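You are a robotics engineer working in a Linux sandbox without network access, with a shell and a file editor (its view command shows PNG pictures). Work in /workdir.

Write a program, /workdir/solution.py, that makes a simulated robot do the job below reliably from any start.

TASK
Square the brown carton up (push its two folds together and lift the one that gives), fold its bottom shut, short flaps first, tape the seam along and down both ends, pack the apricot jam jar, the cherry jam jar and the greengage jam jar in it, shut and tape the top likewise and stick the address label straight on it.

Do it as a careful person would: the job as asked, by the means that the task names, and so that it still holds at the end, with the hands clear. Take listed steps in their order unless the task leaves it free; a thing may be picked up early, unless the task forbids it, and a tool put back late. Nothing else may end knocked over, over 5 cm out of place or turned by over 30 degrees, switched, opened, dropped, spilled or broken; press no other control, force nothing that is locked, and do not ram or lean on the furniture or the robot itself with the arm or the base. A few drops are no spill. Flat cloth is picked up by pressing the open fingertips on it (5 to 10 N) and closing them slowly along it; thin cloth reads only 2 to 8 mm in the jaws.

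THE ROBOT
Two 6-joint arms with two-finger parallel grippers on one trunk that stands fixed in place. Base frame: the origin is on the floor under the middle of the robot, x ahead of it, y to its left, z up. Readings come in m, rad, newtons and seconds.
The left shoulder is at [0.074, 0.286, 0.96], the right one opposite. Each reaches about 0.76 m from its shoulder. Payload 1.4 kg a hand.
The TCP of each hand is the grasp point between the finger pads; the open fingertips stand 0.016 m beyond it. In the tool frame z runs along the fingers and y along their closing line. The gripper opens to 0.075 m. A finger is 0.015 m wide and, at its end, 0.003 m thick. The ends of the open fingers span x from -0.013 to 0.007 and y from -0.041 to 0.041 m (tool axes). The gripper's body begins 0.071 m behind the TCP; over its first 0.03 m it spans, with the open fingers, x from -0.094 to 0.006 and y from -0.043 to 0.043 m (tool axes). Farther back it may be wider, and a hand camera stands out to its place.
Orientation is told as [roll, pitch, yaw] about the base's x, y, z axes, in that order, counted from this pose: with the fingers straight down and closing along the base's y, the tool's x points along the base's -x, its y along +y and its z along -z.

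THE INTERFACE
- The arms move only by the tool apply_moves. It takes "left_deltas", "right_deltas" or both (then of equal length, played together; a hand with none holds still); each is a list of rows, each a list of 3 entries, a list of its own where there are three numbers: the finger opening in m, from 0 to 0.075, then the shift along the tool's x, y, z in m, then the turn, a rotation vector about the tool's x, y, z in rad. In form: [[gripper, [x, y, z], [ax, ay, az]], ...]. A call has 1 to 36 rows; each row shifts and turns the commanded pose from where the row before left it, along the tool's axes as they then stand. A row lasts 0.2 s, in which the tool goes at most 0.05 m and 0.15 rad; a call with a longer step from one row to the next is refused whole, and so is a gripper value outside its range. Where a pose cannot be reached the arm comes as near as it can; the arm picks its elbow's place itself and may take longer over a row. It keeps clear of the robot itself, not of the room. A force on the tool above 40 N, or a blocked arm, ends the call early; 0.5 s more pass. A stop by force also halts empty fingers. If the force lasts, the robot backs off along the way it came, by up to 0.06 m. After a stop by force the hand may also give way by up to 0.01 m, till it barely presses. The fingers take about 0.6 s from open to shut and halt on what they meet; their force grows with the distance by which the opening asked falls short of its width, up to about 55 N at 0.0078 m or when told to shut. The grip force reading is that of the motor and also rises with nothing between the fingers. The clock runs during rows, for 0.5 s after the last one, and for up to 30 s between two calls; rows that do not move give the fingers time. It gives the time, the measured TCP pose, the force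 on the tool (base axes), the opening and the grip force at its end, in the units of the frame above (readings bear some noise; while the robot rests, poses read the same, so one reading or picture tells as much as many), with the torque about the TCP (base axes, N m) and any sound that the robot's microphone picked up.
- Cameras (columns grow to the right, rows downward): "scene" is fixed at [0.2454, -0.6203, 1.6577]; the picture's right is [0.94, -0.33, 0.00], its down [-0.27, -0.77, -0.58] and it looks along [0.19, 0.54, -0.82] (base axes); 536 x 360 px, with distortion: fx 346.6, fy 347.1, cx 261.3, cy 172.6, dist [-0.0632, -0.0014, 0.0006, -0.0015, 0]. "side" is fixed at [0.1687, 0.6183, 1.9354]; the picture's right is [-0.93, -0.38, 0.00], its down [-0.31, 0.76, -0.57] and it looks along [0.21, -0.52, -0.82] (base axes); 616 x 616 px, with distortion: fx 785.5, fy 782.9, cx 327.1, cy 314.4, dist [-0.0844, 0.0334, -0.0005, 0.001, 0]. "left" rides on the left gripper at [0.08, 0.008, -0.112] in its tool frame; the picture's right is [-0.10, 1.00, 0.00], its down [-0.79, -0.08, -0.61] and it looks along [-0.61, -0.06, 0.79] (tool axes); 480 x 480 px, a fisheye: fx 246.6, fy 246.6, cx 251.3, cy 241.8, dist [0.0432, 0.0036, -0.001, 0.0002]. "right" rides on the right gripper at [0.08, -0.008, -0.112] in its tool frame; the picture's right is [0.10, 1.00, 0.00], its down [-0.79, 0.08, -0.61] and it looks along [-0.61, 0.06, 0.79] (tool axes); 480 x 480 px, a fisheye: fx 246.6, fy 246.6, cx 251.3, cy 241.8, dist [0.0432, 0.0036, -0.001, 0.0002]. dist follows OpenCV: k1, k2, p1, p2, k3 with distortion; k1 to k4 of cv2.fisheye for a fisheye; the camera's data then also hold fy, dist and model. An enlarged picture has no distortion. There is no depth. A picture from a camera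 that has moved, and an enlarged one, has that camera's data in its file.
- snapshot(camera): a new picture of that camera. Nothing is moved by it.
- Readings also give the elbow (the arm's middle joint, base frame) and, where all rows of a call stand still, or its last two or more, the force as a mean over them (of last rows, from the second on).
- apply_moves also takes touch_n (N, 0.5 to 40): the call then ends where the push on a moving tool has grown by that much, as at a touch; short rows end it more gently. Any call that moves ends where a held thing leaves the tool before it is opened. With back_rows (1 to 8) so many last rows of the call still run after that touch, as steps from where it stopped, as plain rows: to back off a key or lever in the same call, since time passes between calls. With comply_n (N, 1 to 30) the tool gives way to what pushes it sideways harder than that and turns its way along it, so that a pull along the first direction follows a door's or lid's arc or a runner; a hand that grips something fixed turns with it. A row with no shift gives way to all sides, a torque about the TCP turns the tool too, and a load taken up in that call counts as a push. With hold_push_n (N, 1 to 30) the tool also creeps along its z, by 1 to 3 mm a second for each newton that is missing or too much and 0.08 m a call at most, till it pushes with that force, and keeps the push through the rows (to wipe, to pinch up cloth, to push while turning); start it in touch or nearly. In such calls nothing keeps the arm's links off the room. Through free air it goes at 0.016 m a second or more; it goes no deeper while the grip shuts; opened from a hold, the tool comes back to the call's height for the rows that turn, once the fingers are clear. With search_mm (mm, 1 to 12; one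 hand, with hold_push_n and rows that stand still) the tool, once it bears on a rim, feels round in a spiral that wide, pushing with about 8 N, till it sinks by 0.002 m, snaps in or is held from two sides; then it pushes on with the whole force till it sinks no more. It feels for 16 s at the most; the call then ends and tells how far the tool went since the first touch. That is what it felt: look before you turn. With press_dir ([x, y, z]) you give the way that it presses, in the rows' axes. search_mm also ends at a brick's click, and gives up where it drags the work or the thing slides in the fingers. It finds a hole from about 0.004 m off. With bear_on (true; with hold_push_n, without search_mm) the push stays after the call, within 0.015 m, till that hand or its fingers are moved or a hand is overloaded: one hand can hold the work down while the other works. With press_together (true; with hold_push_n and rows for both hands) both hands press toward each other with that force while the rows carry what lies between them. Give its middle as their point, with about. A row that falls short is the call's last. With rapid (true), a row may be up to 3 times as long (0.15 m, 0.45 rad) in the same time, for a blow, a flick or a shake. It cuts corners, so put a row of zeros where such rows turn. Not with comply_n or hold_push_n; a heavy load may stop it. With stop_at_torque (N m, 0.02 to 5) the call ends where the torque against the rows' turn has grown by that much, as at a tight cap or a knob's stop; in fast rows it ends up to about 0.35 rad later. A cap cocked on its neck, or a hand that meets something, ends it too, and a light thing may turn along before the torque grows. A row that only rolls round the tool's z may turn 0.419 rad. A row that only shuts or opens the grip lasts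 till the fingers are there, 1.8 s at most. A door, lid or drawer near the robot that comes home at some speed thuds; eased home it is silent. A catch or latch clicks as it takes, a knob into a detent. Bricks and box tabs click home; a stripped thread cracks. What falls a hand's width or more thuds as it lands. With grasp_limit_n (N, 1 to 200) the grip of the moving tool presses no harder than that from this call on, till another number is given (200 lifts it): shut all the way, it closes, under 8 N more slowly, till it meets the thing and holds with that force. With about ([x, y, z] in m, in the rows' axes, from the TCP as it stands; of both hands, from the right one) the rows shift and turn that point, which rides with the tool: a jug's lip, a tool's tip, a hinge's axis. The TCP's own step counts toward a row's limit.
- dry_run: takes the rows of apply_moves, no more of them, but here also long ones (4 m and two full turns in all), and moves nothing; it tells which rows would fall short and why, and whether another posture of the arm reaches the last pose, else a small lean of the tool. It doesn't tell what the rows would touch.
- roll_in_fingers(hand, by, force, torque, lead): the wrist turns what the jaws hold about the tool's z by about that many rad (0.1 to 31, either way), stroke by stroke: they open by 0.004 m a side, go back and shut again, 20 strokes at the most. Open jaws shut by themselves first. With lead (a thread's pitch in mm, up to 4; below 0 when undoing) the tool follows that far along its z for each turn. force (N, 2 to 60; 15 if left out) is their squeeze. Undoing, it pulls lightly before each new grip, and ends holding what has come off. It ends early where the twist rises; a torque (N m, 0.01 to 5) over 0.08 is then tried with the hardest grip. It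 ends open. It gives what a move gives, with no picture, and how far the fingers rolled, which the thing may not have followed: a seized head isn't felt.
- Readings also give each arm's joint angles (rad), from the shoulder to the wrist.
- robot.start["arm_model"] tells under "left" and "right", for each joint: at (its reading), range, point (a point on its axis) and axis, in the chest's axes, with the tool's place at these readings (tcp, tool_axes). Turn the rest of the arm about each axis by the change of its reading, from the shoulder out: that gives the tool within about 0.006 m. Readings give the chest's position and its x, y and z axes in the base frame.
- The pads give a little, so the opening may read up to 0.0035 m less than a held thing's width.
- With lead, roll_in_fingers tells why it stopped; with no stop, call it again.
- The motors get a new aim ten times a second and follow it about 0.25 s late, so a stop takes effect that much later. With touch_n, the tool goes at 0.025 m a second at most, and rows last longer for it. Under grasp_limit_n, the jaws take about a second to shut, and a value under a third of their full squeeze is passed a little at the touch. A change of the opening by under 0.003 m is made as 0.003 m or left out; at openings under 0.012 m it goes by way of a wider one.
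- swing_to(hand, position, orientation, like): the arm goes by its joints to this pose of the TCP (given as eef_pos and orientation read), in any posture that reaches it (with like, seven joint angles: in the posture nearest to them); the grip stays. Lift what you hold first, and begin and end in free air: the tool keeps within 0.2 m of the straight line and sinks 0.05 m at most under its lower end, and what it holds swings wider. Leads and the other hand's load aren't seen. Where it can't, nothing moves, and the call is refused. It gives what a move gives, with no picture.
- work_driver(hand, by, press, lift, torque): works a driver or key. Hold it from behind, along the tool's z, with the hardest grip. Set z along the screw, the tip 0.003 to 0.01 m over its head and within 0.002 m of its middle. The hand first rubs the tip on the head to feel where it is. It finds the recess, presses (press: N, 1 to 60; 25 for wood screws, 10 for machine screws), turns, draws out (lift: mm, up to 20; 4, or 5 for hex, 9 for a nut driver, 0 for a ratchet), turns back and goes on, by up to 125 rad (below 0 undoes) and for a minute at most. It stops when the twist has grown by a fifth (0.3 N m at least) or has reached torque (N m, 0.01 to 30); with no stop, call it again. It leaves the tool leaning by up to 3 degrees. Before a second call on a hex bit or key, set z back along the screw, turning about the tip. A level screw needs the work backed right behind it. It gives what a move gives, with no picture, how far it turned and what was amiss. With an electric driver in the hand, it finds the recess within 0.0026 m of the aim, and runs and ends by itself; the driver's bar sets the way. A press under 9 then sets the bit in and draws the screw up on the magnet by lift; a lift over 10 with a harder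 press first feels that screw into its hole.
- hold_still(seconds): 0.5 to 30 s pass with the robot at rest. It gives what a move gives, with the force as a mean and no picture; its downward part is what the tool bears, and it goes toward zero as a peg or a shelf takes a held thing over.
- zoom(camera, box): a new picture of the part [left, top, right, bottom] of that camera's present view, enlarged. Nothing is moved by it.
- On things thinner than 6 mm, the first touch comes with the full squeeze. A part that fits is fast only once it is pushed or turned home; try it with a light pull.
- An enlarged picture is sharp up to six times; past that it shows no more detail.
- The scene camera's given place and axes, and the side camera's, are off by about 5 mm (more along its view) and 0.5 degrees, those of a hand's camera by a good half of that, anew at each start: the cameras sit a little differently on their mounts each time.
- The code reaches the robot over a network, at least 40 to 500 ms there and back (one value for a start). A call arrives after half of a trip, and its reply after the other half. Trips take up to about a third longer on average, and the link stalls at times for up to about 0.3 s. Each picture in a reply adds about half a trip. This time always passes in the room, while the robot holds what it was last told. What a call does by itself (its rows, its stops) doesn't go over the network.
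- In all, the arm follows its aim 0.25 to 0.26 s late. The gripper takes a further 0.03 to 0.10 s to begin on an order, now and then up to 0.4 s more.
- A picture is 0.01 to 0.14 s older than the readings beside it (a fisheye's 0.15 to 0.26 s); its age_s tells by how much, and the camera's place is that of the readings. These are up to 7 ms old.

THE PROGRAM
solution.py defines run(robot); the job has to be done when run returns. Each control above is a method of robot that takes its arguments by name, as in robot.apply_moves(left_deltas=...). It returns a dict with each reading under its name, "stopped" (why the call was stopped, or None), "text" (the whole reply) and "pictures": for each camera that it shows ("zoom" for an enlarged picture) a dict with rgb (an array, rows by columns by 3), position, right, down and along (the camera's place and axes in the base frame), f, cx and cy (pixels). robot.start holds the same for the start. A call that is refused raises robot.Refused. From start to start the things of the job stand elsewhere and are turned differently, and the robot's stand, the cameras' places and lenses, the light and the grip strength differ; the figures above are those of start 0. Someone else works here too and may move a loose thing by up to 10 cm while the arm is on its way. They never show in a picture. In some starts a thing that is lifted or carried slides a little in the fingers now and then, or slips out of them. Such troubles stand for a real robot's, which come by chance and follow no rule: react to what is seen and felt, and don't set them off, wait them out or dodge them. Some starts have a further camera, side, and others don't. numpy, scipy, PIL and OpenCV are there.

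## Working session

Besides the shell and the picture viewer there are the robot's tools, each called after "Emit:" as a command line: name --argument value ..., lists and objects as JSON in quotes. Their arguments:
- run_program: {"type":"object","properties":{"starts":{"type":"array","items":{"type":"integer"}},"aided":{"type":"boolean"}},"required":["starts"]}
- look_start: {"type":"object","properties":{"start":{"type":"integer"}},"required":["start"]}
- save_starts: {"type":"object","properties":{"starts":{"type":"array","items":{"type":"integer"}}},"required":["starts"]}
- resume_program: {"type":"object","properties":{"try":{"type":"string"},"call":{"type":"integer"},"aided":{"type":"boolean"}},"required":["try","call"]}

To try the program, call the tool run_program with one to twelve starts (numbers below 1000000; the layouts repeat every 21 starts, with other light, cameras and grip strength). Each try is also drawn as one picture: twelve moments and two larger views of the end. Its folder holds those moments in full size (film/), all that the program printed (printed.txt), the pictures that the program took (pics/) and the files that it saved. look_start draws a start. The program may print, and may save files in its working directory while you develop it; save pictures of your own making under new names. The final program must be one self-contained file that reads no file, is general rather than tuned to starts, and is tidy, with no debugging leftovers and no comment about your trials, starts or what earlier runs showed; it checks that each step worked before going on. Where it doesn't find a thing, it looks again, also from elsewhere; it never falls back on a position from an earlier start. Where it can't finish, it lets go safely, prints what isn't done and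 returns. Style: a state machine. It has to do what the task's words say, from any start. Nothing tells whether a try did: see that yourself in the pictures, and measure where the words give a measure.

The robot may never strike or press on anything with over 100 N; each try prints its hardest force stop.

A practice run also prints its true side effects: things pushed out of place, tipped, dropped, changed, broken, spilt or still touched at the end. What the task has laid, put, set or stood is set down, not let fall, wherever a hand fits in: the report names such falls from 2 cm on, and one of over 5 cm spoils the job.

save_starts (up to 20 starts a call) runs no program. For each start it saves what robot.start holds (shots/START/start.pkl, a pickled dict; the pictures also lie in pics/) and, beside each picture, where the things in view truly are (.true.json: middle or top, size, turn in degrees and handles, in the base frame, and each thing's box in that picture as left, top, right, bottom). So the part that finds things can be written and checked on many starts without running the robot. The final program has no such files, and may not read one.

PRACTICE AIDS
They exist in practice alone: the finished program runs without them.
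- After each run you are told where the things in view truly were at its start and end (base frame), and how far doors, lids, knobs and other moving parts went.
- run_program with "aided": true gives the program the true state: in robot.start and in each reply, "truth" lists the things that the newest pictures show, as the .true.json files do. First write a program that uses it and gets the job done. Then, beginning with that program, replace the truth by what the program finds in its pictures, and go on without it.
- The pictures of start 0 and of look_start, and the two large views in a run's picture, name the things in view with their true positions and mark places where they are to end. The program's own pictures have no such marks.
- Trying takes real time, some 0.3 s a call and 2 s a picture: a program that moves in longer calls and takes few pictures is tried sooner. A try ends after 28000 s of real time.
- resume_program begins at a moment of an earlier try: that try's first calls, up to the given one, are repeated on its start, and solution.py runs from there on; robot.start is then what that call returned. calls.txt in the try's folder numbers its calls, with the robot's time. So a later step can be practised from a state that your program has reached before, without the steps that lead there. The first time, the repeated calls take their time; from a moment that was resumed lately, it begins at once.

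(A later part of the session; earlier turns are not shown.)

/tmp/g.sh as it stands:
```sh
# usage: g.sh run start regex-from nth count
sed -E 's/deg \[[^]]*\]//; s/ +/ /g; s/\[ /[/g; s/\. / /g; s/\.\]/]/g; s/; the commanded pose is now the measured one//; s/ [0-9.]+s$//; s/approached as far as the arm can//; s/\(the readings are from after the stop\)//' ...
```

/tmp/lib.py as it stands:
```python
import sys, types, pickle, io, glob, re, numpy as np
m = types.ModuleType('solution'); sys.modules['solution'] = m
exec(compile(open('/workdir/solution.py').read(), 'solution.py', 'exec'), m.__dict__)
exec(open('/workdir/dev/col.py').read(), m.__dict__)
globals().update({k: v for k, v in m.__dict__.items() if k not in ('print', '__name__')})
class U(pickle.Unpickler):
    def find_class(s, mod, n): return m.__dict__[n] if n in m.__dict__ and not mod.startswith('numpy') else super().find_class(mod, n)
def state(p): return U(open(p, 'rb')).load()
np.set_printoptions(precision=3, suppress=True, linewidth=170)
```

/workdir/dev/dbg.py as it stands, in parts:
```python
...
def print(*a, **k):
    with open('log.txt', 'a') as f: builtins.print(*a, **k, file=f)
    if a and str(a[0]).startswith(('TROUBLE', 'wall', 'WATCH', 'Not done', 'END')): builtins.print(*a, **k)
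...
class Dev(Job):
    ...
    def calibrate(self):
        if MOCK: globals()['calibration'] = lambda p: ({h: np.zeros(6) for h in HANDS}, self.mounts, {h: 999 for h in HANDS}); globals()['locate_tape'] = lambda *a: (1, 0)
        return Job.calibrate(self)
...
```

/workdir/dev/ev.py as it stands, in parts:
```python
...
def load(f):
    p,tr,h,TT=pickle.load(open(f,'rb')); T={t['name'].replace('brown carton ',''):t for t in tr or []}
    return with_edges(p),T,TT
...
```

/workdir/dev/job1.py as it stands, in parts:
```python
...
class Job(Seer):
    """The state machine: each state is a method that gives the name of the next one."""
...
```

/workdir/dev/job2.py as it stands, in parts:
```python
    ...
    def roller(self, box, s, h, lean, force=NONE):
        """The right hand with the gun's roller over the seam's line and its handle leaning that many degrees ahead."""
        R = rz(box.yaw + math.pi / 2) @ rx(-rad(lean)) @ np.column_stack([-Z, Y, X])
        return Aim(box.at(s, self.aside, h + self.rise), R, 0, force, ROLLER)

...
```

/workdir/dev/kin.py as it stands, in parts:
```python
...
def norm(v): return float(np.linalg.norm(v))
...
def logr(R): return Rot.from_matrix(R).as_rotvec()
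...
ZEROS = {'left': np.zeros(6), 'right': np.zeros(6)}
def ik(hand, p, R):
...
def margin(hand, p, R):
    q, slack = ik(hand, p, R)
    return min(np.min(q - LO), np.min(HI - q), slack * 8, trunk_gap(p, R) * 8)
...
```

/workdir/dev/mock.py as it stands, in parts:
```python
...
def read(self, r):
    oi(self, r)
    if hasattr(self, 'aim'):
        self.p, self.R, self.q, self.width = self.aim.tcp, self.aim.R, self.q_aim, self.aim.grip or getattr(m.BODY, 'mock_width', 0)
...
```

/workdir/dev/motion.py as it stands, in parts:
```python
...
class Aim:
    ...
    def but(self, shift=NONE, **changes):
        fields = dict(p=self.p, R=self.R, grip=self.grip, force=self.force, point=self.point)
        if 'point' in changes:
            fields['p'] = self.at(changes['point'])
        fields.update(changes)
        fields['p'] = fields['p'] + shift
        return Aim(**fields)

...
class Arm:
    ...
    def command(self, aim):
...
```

```bash
cd /workdir; cat > /tmp/bl.py <<'E'
exec(open('/tmp/lib.py').read())
for run in '094','096':
 for d in sorted(glob.glob(f'/workdir/runs/{run}_start*')):
    log=open(d+'/log.txt').read()
    out=[]
    for name,n in re.findall(r'^== (shut_flaps|tape_seam) call (\d+)',log,re.M)[:40]:
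        try: s=state(f'{d}/state_{n}.pkl')
        except Exception as e: continue
        if name!='shut_flaps': continue
        a=s['arms']['right']
        if any(o.startswith(s['end'][0]) for o in out): continue
        qs=ik('right',*a.sent)[0]; qr=ik('right',*a.raw)[0]
        out.append('%s dev %3.0f ang %.2f dq %s'%(s['end'][0],norm(a.sent[0]-a.raw[0])*1e3,norm(logr(a.sent[1].T@a.raw[1])),np.round((qs-qr)*1e3).astype(int).tolist()))
    print(d[-11:], log.count('blocked'), *out)
E
OMP_NUM_THREADS=1 timeout 100 python3 /tmp/bl.py; grep -h -B1 blocked runs/096_start{26,31,37}/log.txt runs/094_start{7,16}/log.txt | grep -v '^--' | cut -c1-90 | head -50
```

```text
/094_start0 0 b dev  43 ang 0.15 dq [-8, -56, 4, -78, 14, -18] t dev  28 ang 0.11 dq [5, 11, -61, -48, -18, -12]
094_start10 0
094_start12 0 b dev  41 ang 0.12 dq [5, -23, -58, -26, 17, -20] t dev  43 ang 0.13 dq [-11, -22, -60, -30, -13, -17]
094_start15 0 b dev  30 ang 0.09 dq [-3, -4, -50, -47, 13, 10] t dev  32 ang 0.12 dq [0, 1, -50, -62, -9, -13]
094_start16 4 b dev  38 ang 0.10 dq [0, 14, -132, 25, 3, -12] t dev  37 ang 0.12 dq [-8, -16, -36, -83, 12, 24]
094_start18 0
/094_start2 0 b dev  38 ang 0.12 dq [-4, -22, -44, -43, 8, -14] t dev  52 ang 0.16 dq [10, -54, -12, -87, 19, -6]
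/094_start4 39 b dev  13 ang 0.06 dq [13, -27, 36, -54, 14, -12] t dev  30 ang 0.10 dq [10, 13, -79, -15, 18, -21]
/094_start5 0 b dev  41 ang 0.13 dq [-1, -37, -7, -95, 7, 13] t dev  38 ang 0.13 dq [-14, -47, 1, -78, -13, -8]
/094_start7 6 b dev  60 ang 0.16 dq [9, -74, 0, -97, 17, 12] t dev  24 ang 0.12 dq [6, -41, 4, -14, 14, -73]
/094_start8 0 b dev  29 ang 0.10 dq [-8, 3, -51, -49, -16, -8] t dev  34 ang 0.11 dq [-1, 6, -61, -58, -13, 8]
/094_start9 0 b dev  61 ang 0.15 dq [-13, -70, -16, -73, 11, 8]
096_start23 0 b dev  70 ang 0.17 dq [-1, -78, -22, -83, 12, 12] t dev  59 ang 0.19 dq [-4, -68, 9, -130, 16, 0]
096_start25 44 b dev  15 ang 0.07 dq [9, 15, -38, -35, 18, -10] t dev  39 ang 0.13 dq [12, -20, -48, -33, 14, -30]
096_start26 4 b dev  24 ang 0.10 dq [12, 2, -36, -55, 16, -8] t dev  36 ang 0.12 dq [5, -5, -53, -49, 13, -12]
096_start27 1 b dev  11 ang 0.04 dq [10, 0, -13, -28, 18, 3]
096_start28 1 b dev  41 ang 0.13 dq [0, -17, -61, -42, 12, -11]
096_start29 1 b dev  29 ang 0.09 dq [13, 8, -58, -43, -17, 12] t dev  29 ang 0.09 dq [-5, 3, -46, -56, -11, 12]
096_start30 0 b dev  46 ang 0.12 dq [-9, -8, -98, -12, 17, 3] t dev  37 ang 0.10 dq [-4, -31, -25, -49, -10, 2]
096_start31 4 b dev  45 ang 0.08 dq [-6, 141, -363, 135, -1, 10] t dev  32 ang 0.11 dq [-9, -15, -30, -57, 18, -10]
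096_start32 0 b dev  24 ang 0.09 dq [7, 0, -48, -28, -17, -11] t dev  54 ang 0.16 dq [-4, -64, -3, -95, 23, 8]
096_start37 13 b dev  11 ang 0.06 dq [0, 1, -16, -28, 18, -12] t dev  43 ang 0.12 dq [-3, -56, -1, -63, 13, -2]
096_start39 0 b dev  22 ang 0.09 dq [9, 19, -72, -20, -10, -16] t dev  36 ang 0.11 dq [-10, 11, -70, -49, 14, 5]
096_start41 33 b dev  25 ang 0.03 dq [-14, 247, -521, 254, -43, 15]
== tape_near_end call 523 t=847.4
!! [524] stopped in row 11 (right hand): the arm was blocked; the commanded pose is now th
== tape_near_end call 571 t=912.6
!! [572] stopped in row 11 (right hand): the arm was blocked; the commanded pose is now th
== tape_near_end call 608 t=968.1
!! [609] stopped in row 11 (right hand): the arm was blocked; the commanded pose is now th
== tape_near_end call 645 t=1023.3
!! [646] stopped in row 11 (right hand): the arm was blocked; the commanded pose is now th
roll 0.117 -0.011 -10 6 0 at [109.   4. -12.] true [116.   1. -30.] F [ 3. -0. -6.] 
!! [261] stopped in row 3 (right hand): the arm was blocked; the commanded pose is now the
== back_off call 562 t=934.7
!! [563] stopped in row 15 (right hand): the arm was blocked; the commanded pose is now th
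== aim_gun call 565 t=941.9
!! [567] stopped in row 2 (right hand): the arm was blocked; the commanded pose is now the
  see [568] carton l 0.025 score 0.40 (0.485 -0.011) yaw -31.5 skew -0.00 [88, 88, 89, 90]
!! [569] stopped in row 3 (right hand): the arm was blocked; the commanded pose is now the
== aim_gun call 430 t=831.5
!! [432] stopped in row 2 (right hand): the arm was blocked; the commanded pose is now the
== back_off call 502 t=943.3
!! [503] stopped in row 14 (right hand): the arm was blocked; the commanded pose is now th
roll 0.117 -0.011 -10 6 0 at [110.  13. -11.] true [119.   9. -18.] F [ 5.  1. -6.] 
!! [526] stopped in row 3 (right hand): the arm was blocked; the commanded pose is now the
roll 0.114 -0.006 -10 1 0 at [115.   6. -18.] true [120.   2. -23.] F [ 1.  0. -4.] 
!! [527] stopped in row 8 (right hand): the arm was blocked; the commanded pose is now the
roll 0.112 0.018 -5 0 0 at [104.   1.  13.] true [107.  -2.  10.] F [ 1. -0.  0.] 
!! [528] stopped in row 9 (right hand): the arm was blocked; the commanded pose is now the
roll 0.093 0.018 0 0 0 at [98. 11. 14.] true [101.   7.  10.] F [ 0. -2.  0.] 
!! [529] stopped in row 9 (right hand): the arm was blocked; the commanded pose is now the
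roll 0.093 0.018 0 0 0 at [98. 11. 14.] true [103.   6.  10.] F [1. 1. 1.] 
!! [530] stopped in row 9 (right hand): the arm was blocked; the commanded pose is now the
roll 0.068 0.012 0 1.2 9 at [94. 26. 11.] true [103.  25.   8.] F [4. 3. 4.] 
!! [533] stopped in row 4 (right hand): the arm was blocked; the commanded pose is now the
== back_off call 533 t=1001.6
!! [534] stopped in row 6 (right hand): the arm was blocked; the commanded pose is now the
roll 0.117 -0.011 -10 6 0 at [108.  13. -11.] true [116.   8. -40.] F [ 5.  1. -6.] 
!! [555] stopped in row 3 (right hand): the arm was blocked; the commanded pose is now the
roll 0.112 -0.006 -10 1 0 at [112.   7. -16.] true [116.   4. -42.] F [ 1.  1. -3.] 
!! [556] stopped in row 9 (right hand): the arm was blocked; the commanded pose is now the
== back_off call 564 t=1054.0
!! [565] stopped in row 13 (right hand): the arm was blocked; the commanded pose is now th
TROUBLE aim_gun 567 could not tape the top
!! [570] stopped in row 3 (right hand): the arm was blocked; the commanded pose is now the
roll 0.117 0.006 -5 3.2 0 at [112.   4. -11.] true [124.   2. -20.] F [ 3.  0. -6.] 
!! [158] stopped in row 2 (right hand): the arm was blocked; the commanded pose is now the
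roll 0.117 0.012 -5 3.2 0 at [112.   1. -11.] true [126.   3. -17.] F [ 1.  1. -4.] 
!! [159] stopped in row 9 (right hand): the arm was blocked; the commanded pose is now the
roll -0.117 -0.052 54 -6 1.2 at [-119.    5.  -50.] true [-114.    6.  -59.] F [-7. -0. -2
!! [188] stopped in row 8 (right hand): the arm was blocked; the commanded pose is now the
== back_off call 507 t=885.6
!! [508] stopped in row 5 (right hand): the arm was blocked; the commanded pose is now the
```

```bash
cd /workdir; sed -n 108,135p runs/096_start25/log.txt | cut -c1-170; cat > /tmp/bl.py <<'E'
exec(open('/tmp/lib.py').read())
import copy
for d,n in ('096_start25',456),('096_start25',476),('096_start30',None),('096_start32',None):
    log=open(f'/workdir/runs/{d}/log.txt').read()
    n = n or re.findall(r'^== feel_top call (\d+)',log,re.M)[-1]
    s=state(f'/workdir/runs/{d}/state_{n}.pkl'); ZEROS.update(s['zeros'])
    j=Job.__new__(Job); j.__dict__.update(s); a=j.right
    print(d,n,'zeros',ZEROS['right'],'trim',a.trim,'load',a.load)
    for aim in j.roller(j.box,.1,.055,0).but(j.box.w*-.036), j.roller(j.box,.08,.04,0).but(j.box.w*-.036), j.roller(j.box,.14,.03,-10), j.roller(j.box,.14,-.046,-10):
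        p,R=a.command(aim); print('  lead %.0f'%(norm(p-aim.tcp)*1e3), np.round((p-aim.tcp)*1e3), 'ang %.2f'%norm(logr(R.T@aim.R)), 'q',a.q_aim, 'margin %.2f'%margin('right',aim.tcp,aim.R), 'tcp', aim.tcp)
E
OMP_NUM_THREADS=1 timeout 100 python3 /tmp/bl.py; python3 -c "
import pickle
for s in 4,16,7,9,11:
    d=pickle.load(open(f'/workdir/shots/{s}/start.pkl','rb')); print(s,{k:v for k,v in d.items() if 'chest' in k})
"
```

```text
72 l p [ 0.335 -0.003  0.927] err [-7. -6.  1.] deg [-0.4 -0.4 -1.5] F [ 0.1 -2.4  5.6] w 0.0025 m 0.09
    bbf=48 btf=3 bw=91 fbf=71 ftf=0 lbf=89 ltf=-1 lw=89 rbf=88 rw=89 [0.45, -0.001, 0.908] -29.0 tilt 90
   let go bbf=47 bw=90 fbf=39 ftf=-0 lbf=86 ltf=-1 lw=90 rbf=87 rtf=1 rw=90 [0.453, 0.004, 0.906] -28.0 tilt 90
== fetch_gun call 134 t=251.8
  see [138] tape gun r 0.025 score 0.80 (0.644 -0.188) yaw -91.9 |  0.2s
shut r p [ 0.642 -0.187  0.762] err [-2.  0. -3.] deg [-0.8  0.7  0.4] F [-1.6  0.5  4.6] w 0.0219 m 0.11
== aim_gun call 143 t=266.7
!! [145] stopped in row 2 (right hand): the arm was blocked; the commanded pose is now the measured one []
  see [146] carton l 0.025 score 0.46 (0.444 0.003) yaw -26.8 skew 0.00 [88, 88, 47, 39] | err -9 -0 yaw 1.2 skew -0.00 true 86 87 47 39 0.2s
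roller 0.30 -0.015 [ 13. -11. -11.]
== shut_flaps call 148 t=274.7
hold l p [0.365 0.035 0.912] err [-8. -1. -2.] deg [-0.4  1.6  0.1] F [-0.8  0.  21.5] w 0.055 m 0.85
    bbf=90 btf=-1 bw=90 fbf=90 ftf=2 lbf=90 ltf=-1 lw=90 rbf=90 [0.451, 0.001, 0.906] -28.0 tilt 90
== feel_top call 153 t=282.3
!! [154] stopped in row 5 (right hand): the arm was blocked; the commanded pose is now the measured one []
level [ 87. -14.  20.] true [100. -24.  14.] 
== tape_far_end call 156 t=288.4
!! [158] stopped in row 8 (right hand): the arm was blocked; the commanded pose is now the measured one []
roll 0.132 -0.046 -10 0 0 at [139.  23. -42.] true [153.  12. -39.] F [ 0. -1. -3.] 
!! [159] stopped in row 9 (right hand): the arm was blocked; the commanded pose is now the measured one []
roll 0.121 -0.044 -10 1 0 at [120.  16. -48.] true [132.   5. -43.] F [ 0. -1. -3.] 
roll 0.117 -0.043 -10 6 0 at [111.  18. -42.] true [131.   6. -42.] F [ 7.  2. -4.] rip
roll 0.117 -0.026 -10 7 0 at [110.  14. -27.] true [129.   2. -28.] F [ 6.  1. -5.] rip
!! [162] stopped in row 3 (right hand): the arm was blocked; the commanded pose is now the measured one []
roll 0.117 -0.011 -10 6 0 at [113.  11. -20.] true [130.   0. -18.] F [ 2.  0. -4.] rip
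== back_off call 162 t=301.5
== aim_gun call 165 t=307.0
  see [169] carton l 0.025 score 0.48 (0.444 0.002) yaw -27.0 skew -0.00 [88, 88, 52, 52] | err -10 1 yaw 1.0 skew -0.01 true 87 87 52 52 0.2s
096_start25 456 zeros [-0.006  0.004  0.004  0.07  -0.022 -0.048] trim [-0.006  0.011  0.011  0.024 -0.004 -0.018] load (4.0, array([ 0.09, -0.02,  0.  ]))
  lead 51 [ 1. -0. 51.] ang 0.18 q [ 0.206  0.427  1.634 -0.568  0.761  0.048] margin 0.73 tcp [ 0.585 -0.067  1.091]
  lead 51 [ 1. -0. 51.] ang 0.18 q [ 0.237  0.391  1.749 -0.646  0.792  0.048] margin 0.76 tcp [ 0.568 -0.057  1.077]
  lead 34 [ 5. -3. 33.] ang 0.10 q [ 0.153  0.802  1.168 -0.476  0.709  0.222] margin 0.44 tcp [ 0.667 -0.074  1.058]
  lead 25 [ 4. -3. 25.] ang 0.11 q [ 0.153  0.898  1.308 -0.712  0.709  0.222] margin 0.58 tcp [ 0.667 -0.074  0.982]
096_start25 476 zeros [-0.006  0.004  0.004  0.07  -0.022 -0.048] trim [-0.002  0.     0.005  0.034 -0.004 -0.015] load (4.0, array([ 0.09, -0.02,  0.  ]))
  lead 57 [-2.  2. 57.] ang 0.19 q [ 0.207  0.436  1.622 -0.564  0.754  0.048] margin 0.72 tcp [ 0.586 -0.066  1.091]
  lead 57 [-1.  2. 57.] ang 0.19 q [ 0.238  0.399  1.738 -0.643  0.785  0.048] margin 0.75 tcp [ 0.569 -0.056  1.077]
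  lead 41 [ 3. -0. 41.] ang 0.11 q [ 0.156  0.814  1.148 -0.467  0.703  0.222] margin 0.42 tcp [ 0.668 -0.072  1.058]
  lead 32 [ 3. -0. 32.] ang 0.11 q [ 0.156  0.908  1.289 -0.703  0.703  0.222] margin 0.56 tcp [ 0.668 -0.072  0.982]
096_start30 438 zeros [-0.001  0.002  0.001 -0.026 -0.007  0.062] trim [ 0.001  0.012 -0.009  0.002  0.004 -0.004] load (4.0, array([ 0.09, -0.02,  0.  ]))
  lead 41 [ 4. -1. 41.] ang 0.20 q [ 0.118  0.307  1.807 -0.521  0.742 -0.062] margin 0.71 tcp [ 0.569 -0.116  1.091]
  lead 41 [ 5. -1. 41.] ang 0.20 q [ 0.151  0.274  1.914 -0.594  0.776 -0.062] margin 0.74 tcp [ 0.552 -0.104  1.077]
  lead 26 [ 8. -3. 24.] ang 0.12 q [ 0.062  0.662  1.414 -0.483  0.687  0.113] margin 0.65 tcp [ 0.65  -0.129  1.058]
  lead 17 [ 7. -4. 16.] ang 0.12 q [ 0.062  0.777  1.538 -0.723  0.687  0.113] margin 0.65 tcp [ 0.65  -0.129  0.982]
096_start32 572 zeros [ 0.012 -0.     0.    -0.03   0.022 -0.006] trim [-0.003  0.013 -0.013 -0.002 -0.003  0.001] load (4.0, array([ 0.09, -0.02,  0.  ]))
  lead 39 [ 1. -3. 39.] ang 0.14 q [ 0.088  0.175  1.977 -0.551  0.79   0.006] margin 0.75 tcp [ 0.545 -0.136  1.091]
  lead 40 [ 2. -3. 39.] ang 0.14 q [ 0.128  0.148  2.073 -0.62   0.83   0.006] margin 0.79 tcp [ 0.53  -0.123  1.077]
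  lead 25 [ 5. -7. 24.] ang 0.06 q [ 0.014  0.518  1.65  -0.568  0.716  0.181] margin 0.68 tcp [ 0.624 -0.157  1.058]
  lead 17 [ 3. -7. 15.] ang 0.06 q [ 0.014  0.653  1.769 -0.821  0.716  0.181] margin 0.68 tcp [ 0.624 -0.157  0.982]
4 {'chest position': [-0.0002, 0.0001, 0.9597], 'chest axes': [[1.0, 0.0, 0.0], [0.0, 1.0, 0.0], [0.0, 0.0, 1.0]]}
16 {'chest position': [0.0, 0.0, 0.96], 'chest axes': [[1.0, 0.0, 0.0], [0.0, 1.0, 0.0], [0.0, 0.0, 1.0]]}
7 {'chest position': [0.0001, 0.0, 0.9599], 'chest axes': [[1.0, 0.0, 0.0], [0.0, 1.0, 0.0], [0.0, 0.0, 1.0]]}
9 {'chest position': [0.0, -0.0, 0.9601], 'chest axes': [[1.0, 0.0, 0.0], [0.0, 1.0, 0.0], [0.0, 0.0, 1.0]]}
11 {'chest position': [0.0, -0.0001, 0.9601], 'chest axes': [[1.0, 0.0, 0.0], [0.0, 1.0, 0.0], [0.0, 0.0, 1.0]]}
```

```bash
cd /workdir; for d in runs/09[346]_start*; do n=$(grep -c '^== tip_over' $d/log.txt); [ $n -gt 0 ] && { echo -n "${d:5} tips=$n blocked=$(grep -c blocked $d/log.txt) "; grep -m1 calibration $d/log.txt | sed -E "s/\} .*//; s/\.0//g; s/calibration//; s/[{',:]//g" | tr '\n' ' '; awk '/^== tip_over/{k++} k==1' $d/log.txt | grep -m1 'see' | sed -E 's/.*\(/(/; s/skew.*\| / /; s/skew.*//' | tr '\n' ' ';  awk '/^== tip_over/{k++} k==1' $d/log.txt | grep -E '^z 0.245 l' | head -1 | sed -E 's/.*err/err/; s/deg.*//'; }; done; awk '/^== tip_over/{k++} k==1' runs/096_start28/log.txt | head -22 | cut -c1-170; python3 - <<'E'
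exec(open('/tmp/lib.py').read())
for d,n in ('096_start31',162),('096_start41',181),('096_start37',None):
    log=open(f'/workdir/runs/{d}/log.txt').read()
    n = n or re.findall(r'^== feel_top call (\d+)',log,re.M)[-1]
    s=state(f'/workdir/runs/{d}/state_{n}.pkl'); print(d, s['arms']['right'].trim, s['arms']['right'].q)
E
```

```text
093_start14 tips=1 blocked=4  left [16 3 1 0 35 -4] right [-2 2 1 22 23 -27] (0.446 -0.024) yaw -24.3  err -1 -0 yaw 0.7  err [ 2.  4. -3.] 
093_start19 tips=1 blocked=1  left [12 -1 0 8 42 4] right [-2 1 0 17 1 40] (0.447 -0.019) yaw -32.7  err -0 2 yaw -0.7  err [ 1.  2. -0.] 
093_start3 tips=1 blocked=1  left [-1 1 2 -20 -12 -8] right [-9 1 4 -5 -17 -20] (0.431 -0.017) yaw -32.5  err 3 -0 yaw -1.5  err [3. 0. 1.] 
094_start0 tips=1 blocked=0  left [-15 -1 4 -9 -19 -4] right [10 0 -0 -33 8 8] (0.441 -0.013) yaw -26.3  err 7 2 yaw 0.7  err [ 0. -2.  9.] 
094_start12 tips=1 blocked=0  left [-2 1 1 -21 2 88] right [-23 -1 6 -14 -48 15] (0.450 -0.020) yaw -26.7  err 5 -6 yaw -1.7  err [ 0.  1. -0.] 
094_start15 tips=1 blocked=0  left [-21 3 5 41 20 57] right [23 0 -1 -19 5 -23] (0.434 0.042) yaw -22.9  err -4 6 yaw 0.1  err [-0.  0.  0.] 
094_start16 tips=1 blocked=4  left [4 1 -1 42 16 -9] right [-0 5 7 49 -3 -33] (0.444 0.002) yaw -18.0  err -8 0 yaw -1.0  err [-2.  2. -3.] 
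094_start2 tips=1 blocked=0  left [-17 3 4 -3 -29 -3] right [-1 2 -0 -44 -13 28] (0.453 0.000) yaw -26.8  err 6 1 yaw 1.2  err [ 1. -2. -0.] 
094_start4 tips=1 blocked=39  left [-2 5 4 93 7 30] right [-10 5 5 67 -21 -53] (0.430 0.013) yaw -26.7  err -16 -7 yaw -1.7  err [ -2. -38.  22.] 
094_start5 tips=1 blocked=0  left [-24 2 -2 35 -31 7] right [7 1 -2 -24 5 17] (0.437 0.055) yaw -25.3  err 0 -2 yaw 1.7  err [-3.  1. -3.] 
094_start7 tips=1 blocked=6  left [11 5 2 23 18 -40] right [-11 4 -1 61 -14 -30] (0.433 0.014) yaw -17.4  err -8 2 yaw -1.4  err [ 2. -2.  1.] 
094_start8 tips=1 blocked=0  left [-7 2 -4 -17 -9 15] right [-5 -1 4 -21 -11 -5] (0.441 0.051) yaw -29.2  err 7 2 yaw -1.2  err [2. 3. 0.] 
094_start9 tips=1 blocked=0  left [-19 3 6 -1 -51 41] right [-4 -0 4 -23 -5 52] (0.463 -0.008) yaw -26.0  err -0 -8 yaw -2.0  err [-22. -24.  13.] 
096_start23 tips=1 blocked=0  left [-22 2 3 -3 -28 -10] right [3 -1 1 -48 -15 30] (0.463 0.004) yaw -25.5  err 9 5 yaw 0.5  err [-1.  2. -2.] 
096_start25 tips=1 blocked=44  left [-7 3 3 96 7 36] right [-6 4 4 70 -22 -48] (0.441 0.000) yaw -26.5  err -12 -0 yaw 1.5  err [ 28. -10.   6.] 
096_start26 tips=1 blocked=4  left [-32 4 4 30 -29 4] right [13 2 -2 -27 5 29] (0.444 0.045) yaw -25.7  err 2 5 yaw 0.3  err [-1.  2. -0.] 
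096_start27 tips=3 blocked=1  left [-13 4 2 47 -40 -67] right [-3 2 5 23 -9 -20] (0.448 -0.001) yaw -23.7  err -10 -4 yaw 0.3  err [-30. -39.  18.] 
096_start28 tips=6 blocked=1  left [9 4 0 27 14 -35] right [-13 4 2 56 -13 -23] (0.447 -0.016) yaw -24.3  err -8 -3 yaw -2.3  err [-15. -23.  12.] 
096_start29 tips=1 blocked=1  left [3 7 1 -31 -8 18] right [-13 2 3 -18 -8 -5] (0.432 0.050) yaw -27.7  err 5 -3 yaw -0.7  err [-1.  2. -1.] 
096_start30 tips=1 blocked=0  left [-27 1 6 -3 -46 41] right [-1 2 1 -26 -7 62] (0.467 -0.009) yaw -26.7  err 3 6 yaw 0.3  err [ 1. -2.  6.] 
096_start31 tips=1 blocked=4  left [-5 1 5 -13 -36 8] right [-8 5 2 40 18 3] (0.460 -0.015) yaw -30.0  err -3 -2 yaw -1.0  err [-1. -1. -4.] 
096_start32 tips=1 blocked=0  left [4 -0 -0 -14 29 27] right [12 -0 0 -30 22 -6] (0.442 -0.010) yaw -25.8  err 4 1 yaw -0.8  err [ 1.  1. -2.] 
096_start37 tips=1 blocked=13  left [8 3 -1 35 15 -4] right [-4 1 5 52 -3 -38] (0.452 -0.011) yaw -21.6  err -8 -2 yaw -1.6  err [ 7. -1.  5.] 
096_start39 tips=1 blocked=0  left [-11 1 2 52 37 -1] right [19 4 3 -16 -1 -12] (0.450 -0.005) yaw -26.6  err -4 8 yaw 0.4  err [ 1.  0. -1.] 
== tip_over call 201 t=349.1
  see [206] carton lrss 0.025 score 0.25 (0.447 -0.016) yaw -24.3 skew -0.03 [90, 90, 90, 90] | err -8 -3 yaw -2.3 skew -0.03 true 90 90 90 90 0.5s
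  see [206] carton lrss 0.12 score 0.25 (0.447 -0.017) yaw -24.6 skew -0.03 [90, 90, 90, 90] | err -8 -3 yaw -2.6 skew -0.04 true 90 90 90 90 2.1s
squeezed l p [0.41  0.085 0.878] err [-0.  2. -2.] deg [0.3 0.5 0.3] F [ 5.5 10.7 -0.3] w 0.0751 m 0.53
squeezed r p [ 0.347 -0.054  0.878] err [ 0. -0. -2.] deg [-0.2 -0.2 -0.1] F [ -5.2 -10.8   0.3] w 0.0751 m 0.47
z 0.19 l p [0.433 0.071 0.932] err [ 0. -1.  2.] deg [-0.9 -0.3 -0.2] F [ 1.2  7.4 -1.3] w 0.0751 m 0.55
z 0.19 r p [ 0.368 -0.067  0.931] err [-2. -3.  1.] deg [-0.4 -0.6 -0.7] F [-3.9 -7.7 -1.3] w 0.0751 m 0.69
    bbf=90 btf=0 bw=90 fbf=90 ftf=1 lbf=90 ltf=-1 lw=90 rbf=90 rw=90 [0.486, -0.031, 0.931] -25.0 tilt 90
z 0.225 l p [0.472 0.064 0.967] err [ 2. -1.  2.] deg [-0.1 -0.4 -0.2] F [ 0.4  6.8 -2. ] w 0.0751 m 0.09
z 0.225 r p [ 0.391 -0.066  0.966] err [-4. -1.  1.] deg [-0.1 -0.4 -0.5] F [-6.  -7.5 -0.6] w 0.0751 m 0.92
    bbf=90 btf=0 bw=90 fbf=90 ftf=1 lbf=90 ltf=-1 lw=90 rbf=90 rw=90 [0.509, -0.042, 0.936] -34.0 tilt 92
z 0.245 l p [0.472 0.032 0.997] err [-15. -23.  12.] deg [-3.6  2.  -2.4] F [-1.6  0.3  0.6] w 0.0751 m 0.10
z 0.245 r p [ 0.417 -0.064  1.006] err [ 5. 11. 21.] deg [ 2.8 -3.4  0.8] F [-0.6 -0.4  0.6] w 0.0747 m 1.02
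    bbf=90 btf=0 bw=90 fbf=90 ftf=1 lbf=90 ltf=-1 lw=90 rbf=90 rtf=1 rw=90 None None tilt 90
z 0.215 l p [0.479 0.002 0.97 ] err [-39. -35.  15.] deg [-5.4  6.4 -4.3] F [-1.2  1.1 -0.2] w 0.0751 m 0.11
z 0.215 r p [ 0.451 -0.069  0.986] err [ 8. 24. 31.] deg [ 4.3 -6.   2.5] F [-2.2  0.1 -0.7] w 0.0747 m 0.96
    bbf=90 btf=0 bw=90 fbf=90 ftf=1 lbf=90 ltf=-1 lw=90 rbf=90 rtf=1 rw=90 None None tilt 90
z 0.175 l p [ 0.518 -0.027  0.966] err [-34. -44.  51.] deg [-10.    1.9  -6.4] F [-1.7  2.8  5.8] w 0.0747 m 0.08
z 0.175 r p [ 0.494 -0.088  0.96 ] err [17. 24. 45.] deg [ 4.6 -8.   2.7] F [-2.2 -2.2  1.7] w 0.0747 m 0.88
    bbf=90 btf=0 bw=90 fbf=90 ftf=1 lbf=90 ltf=-1 lw=90 rbf=90 rtf=1 rw=90 None None tilt 90
  see [222] carton on its end lrss 0.1 score 0.09 (0.569 0.039) yaw -35.1 skew 0.00 [0, 0, 0, 0] | err 134 38 yaw -58.8 BAD 0.8s
  see [222] carton lrss 0.1 score 0.37 (0.501 0.033) yaw -6.1 skew -0.02 [90, 90, 90, 90] | err -6 1 yaw -1.1 skew -0.03 true 90 90 90 90 1.3s
096_start31 [-0.007  0.173 -0.338  0.212 -0.014 -0.005] [ 0.056  0.669  0.972 -0.122  0.563  0.174]
096_start41 [-0.02   0.429 -1.389  0.46  -0.054  0.022] [ 0.325  0.824  0.856 -0.046  0.751  0.164]
096_start37 [-0.005 -0.012  0.01   0.062 -0.013 -0.019] [ 0.065  0.15   2.021 -0.66   1.226  0.206]
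```

```bash
cd /workdir; for s in 37 39; do echo "## $s"; grep -E '^== |TROUBLE' runs/096_start$s/log.txt | awk '{printf "%s ", $2} END{print ""}' | cut -c1-1200; done; /tmp/g.sh 096 39 '^== fold_left' 2 70 | grep -v "^roll " | cut -c1-125 | head -50
```

```text
## 37
pry square stand crease crease crease fold_short fold_left crease_long fetch_gun aim_gun shut_flaps feel_top tape_far_end tape_seam tape_near_end check_tape return_gun tip_over turn_over pack pack pack crease crease crease fold_short fold_left crease_long fetch_gun aim_gun crease_long aim_gun crease_long aim_gun shut_flaps feel_top tape_far_end back_off aim_gun shut_flaps feel_top tape_far_end back_off aim_gun shut_flaps feel_top tape_far_end back_off aim_gun shut_flaps feel_top tape_far_end back_off aim_gun aim_gun 
## 39
pry square stand crease crease crease fold_short fold_left crease_long fetch_gun aim_gun shut_flaps feel_top tape_far_end tape_seam tape_near_end check_tape return_gun tip_over turn_over pack pack pack crease crease crease fold_short fold_left crease_long fetch_gun aim_gun crease_long aim_gun crease_long aim_gun shut_flaps feel_top tape_far_end tape_seam tape_near_end back_off aim_gun shut_flaps feel_top tape_far_end back_off aim_gun shut_flaps feel_top tape_far_end back_off aim_gun shut_flaps feel_top tape_far_end back_off aim_gun aim_gun 
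== fold_left call 348 t=721.9
 see [352] carton lss 0.025 score 0.24 (0.474 -0.027) yaw -32.4 skew -0.02 [104, 105, 0, 0] | err 9 -2 yaw 1.6 skew -0.03 tru
 see [352] carton lss 0.025 score 0.24 (0.474 -0.027) yaw -32.4 skew -0.02 [104, 105, 0, 0] | err 9 -2 yaw 1.6 skew -0.03 tru
 see [352] carton lss 0.12 score 0.24 (0.474 -0.027) yaw -32.4 skew -0.02 [104, 105, -1, 0] | err 8 -2 yaw 1.6 skew -0.03 tru
shut l p [0.448 0.081 0.885] err [-0 -0 3] F [-3 4.3 1.1] w 0.0025 m 0.51
36 l p [0.432 0.058 0.875] err [-2 -0 1] F [-1.4 3 4.1] w 0.0025 m 0.47
72 l p [0.424 0.047 0.861] err [-4 -1 1] F [-1.8 3.2 6 ] w 0.0025 m 0.15
on it r p [0.495 -0.009 0.867] err [-5 -6 -0] F [1.2 1.9 4.1] w 0.075 m 0.12
flat r p [0.492 -0.013 0.836] err [-6 -6 -4] F [-2 -2.1 10.5] w 0.075 m 0.13
 let go bbf=90 btf=48 bw=90 ftf=-0 lbf=90 ltf=86 lw=90 rbf=90 rtf=87 rw=90 None None tilt 90
== crease_long call 366 t=763.8
 see [370] carton lss 0.025 score 0.32 (0.463 -0.022) yaw -32.2 skew -0.01 [88, 88, 47, 2] | err -2 4 yaw 1.8 skew -0.01 true
shut l p [0.351 -0.042 0.882] err [-1 0 0] F [-2.8 2.6 0 ] w 0.0025 m 0.37
36 l p [0.362 -0.02 0.873] err [-3 1 -1] F [-0.8 2.9 8.3] w 0.0025 m 0.45
72 l p [0.399 -0.004 0.888] err [25 3 35] F [-5.1 6.9 20 ] w 0.005 m 0.14
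 let go btf=48 bw=90 fbf=90 ftf=27 lbf=90 ltf=86 lw=90 rbf=90 rtf=87 rw=90 None None tilt 90
== fetch_gun call 379 t=793.5
 see [382] tape gun r 0.025 score 0.82 (0.653 -0.274) yaw -91.7 |
shut r p [0.652 -0.271 0.768] err [-0 3 3] F [-4.1 0 1.3] w 0.0217 m 0.11
== aim_gun call 387 t=810.2
 see [391] carton l 0.025 score 0.47 (0.467 -0.029) yaw -34.7 skew 0.00 [88, 88, 48, 27] | err -1 5 yaw 1.3 skew -0.01 true 8
== crease_long call 392 t=820.6
 see [396] carton lss 0.025 score 0.39 (0.464 -0.026) yaw -34.7 skew 0.03 [88, 88, 47, 27] | err -4 7 yaw 1.3 skew 0.02 true 
shut l p [0.36 -0.025 0.876] err [-1 -1 -1] F [-3.3 2.5 0.7] w 0.0025 m 0.42
36 l p [0.363 -0.019 0.872] err [-2 0 -2] F [-0.4 -0.6 5.6] w 0.0025 m 0.44
72 l p [0.396 -0.003 0.886] err [22 4 33] F [-5.6 6.9 18.4] w 0.0053 m 0.10
 let go bbf=90 btf=48 bw=90 fbf=90 ftf=29 lbf=90 ltf=86 lw=90 rtf=87 rw=90 None None tilt 90
== aim_gun call 406 t=851.1
 see [410] carton l 0.025 score 0.48 (0.474 -0.031) yaw -37.8 skew -0.01 [88, 88, 48, 28] | err 2 6 yaw 2.2 skew -0.02 true 8
== crease_long call 411 t=859.9
 see [415] carton lss 0.025 score 0.35 (0.468 -0.028) yaw -39.5 skew -0.00 [88, 88, 48, 29] | err -4 9 yaw 0.5 skew -0.01 tru
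shut l p [0.369 -0.02 0.879] err [0 -1 2] F [-3.6 3.2 1.5] w 0.0025 m 0.51
36 l p [0.372 -0.015 0.875] err [0 1 1] F [0.5 -0.4 5.7] w 0.0025 m 0.53
72 l p [0.389 -0 0.854] err [7 3 1] F [-1.1 1.5 4.9] w 0.0025 m 0.12
 let go bbf=90 btf=48 bw=90 fbf=90 ftf=38 lbf=90 ltf=86 rbf=90 rtf=87 rw=90 None None tilt 90
== aim_gun call 425 t=889.7
 see [429] carton l 0.025 score 0.49 (0.478 -0.032) yaw -40.4 skew -0.00 [88, 88, 48, 38] | err -3 3 yaw 1.6 skew -0.01 true 
roller 0.46 -0.012 [9 -17 1]
== shut_flaps call 431 t=897.9
hold l p [0.406 0.014 0.836] err [-10 -2 -4] F [-2.4 -0.6 19.8] w 0.0548 m 0.90
== feel_top call 435 t=906.0
level [86 -21 10] true [93 -37 11] 
== tape_far_end call 438 t=912.5
== tape_seam call 449 t=931.0
```

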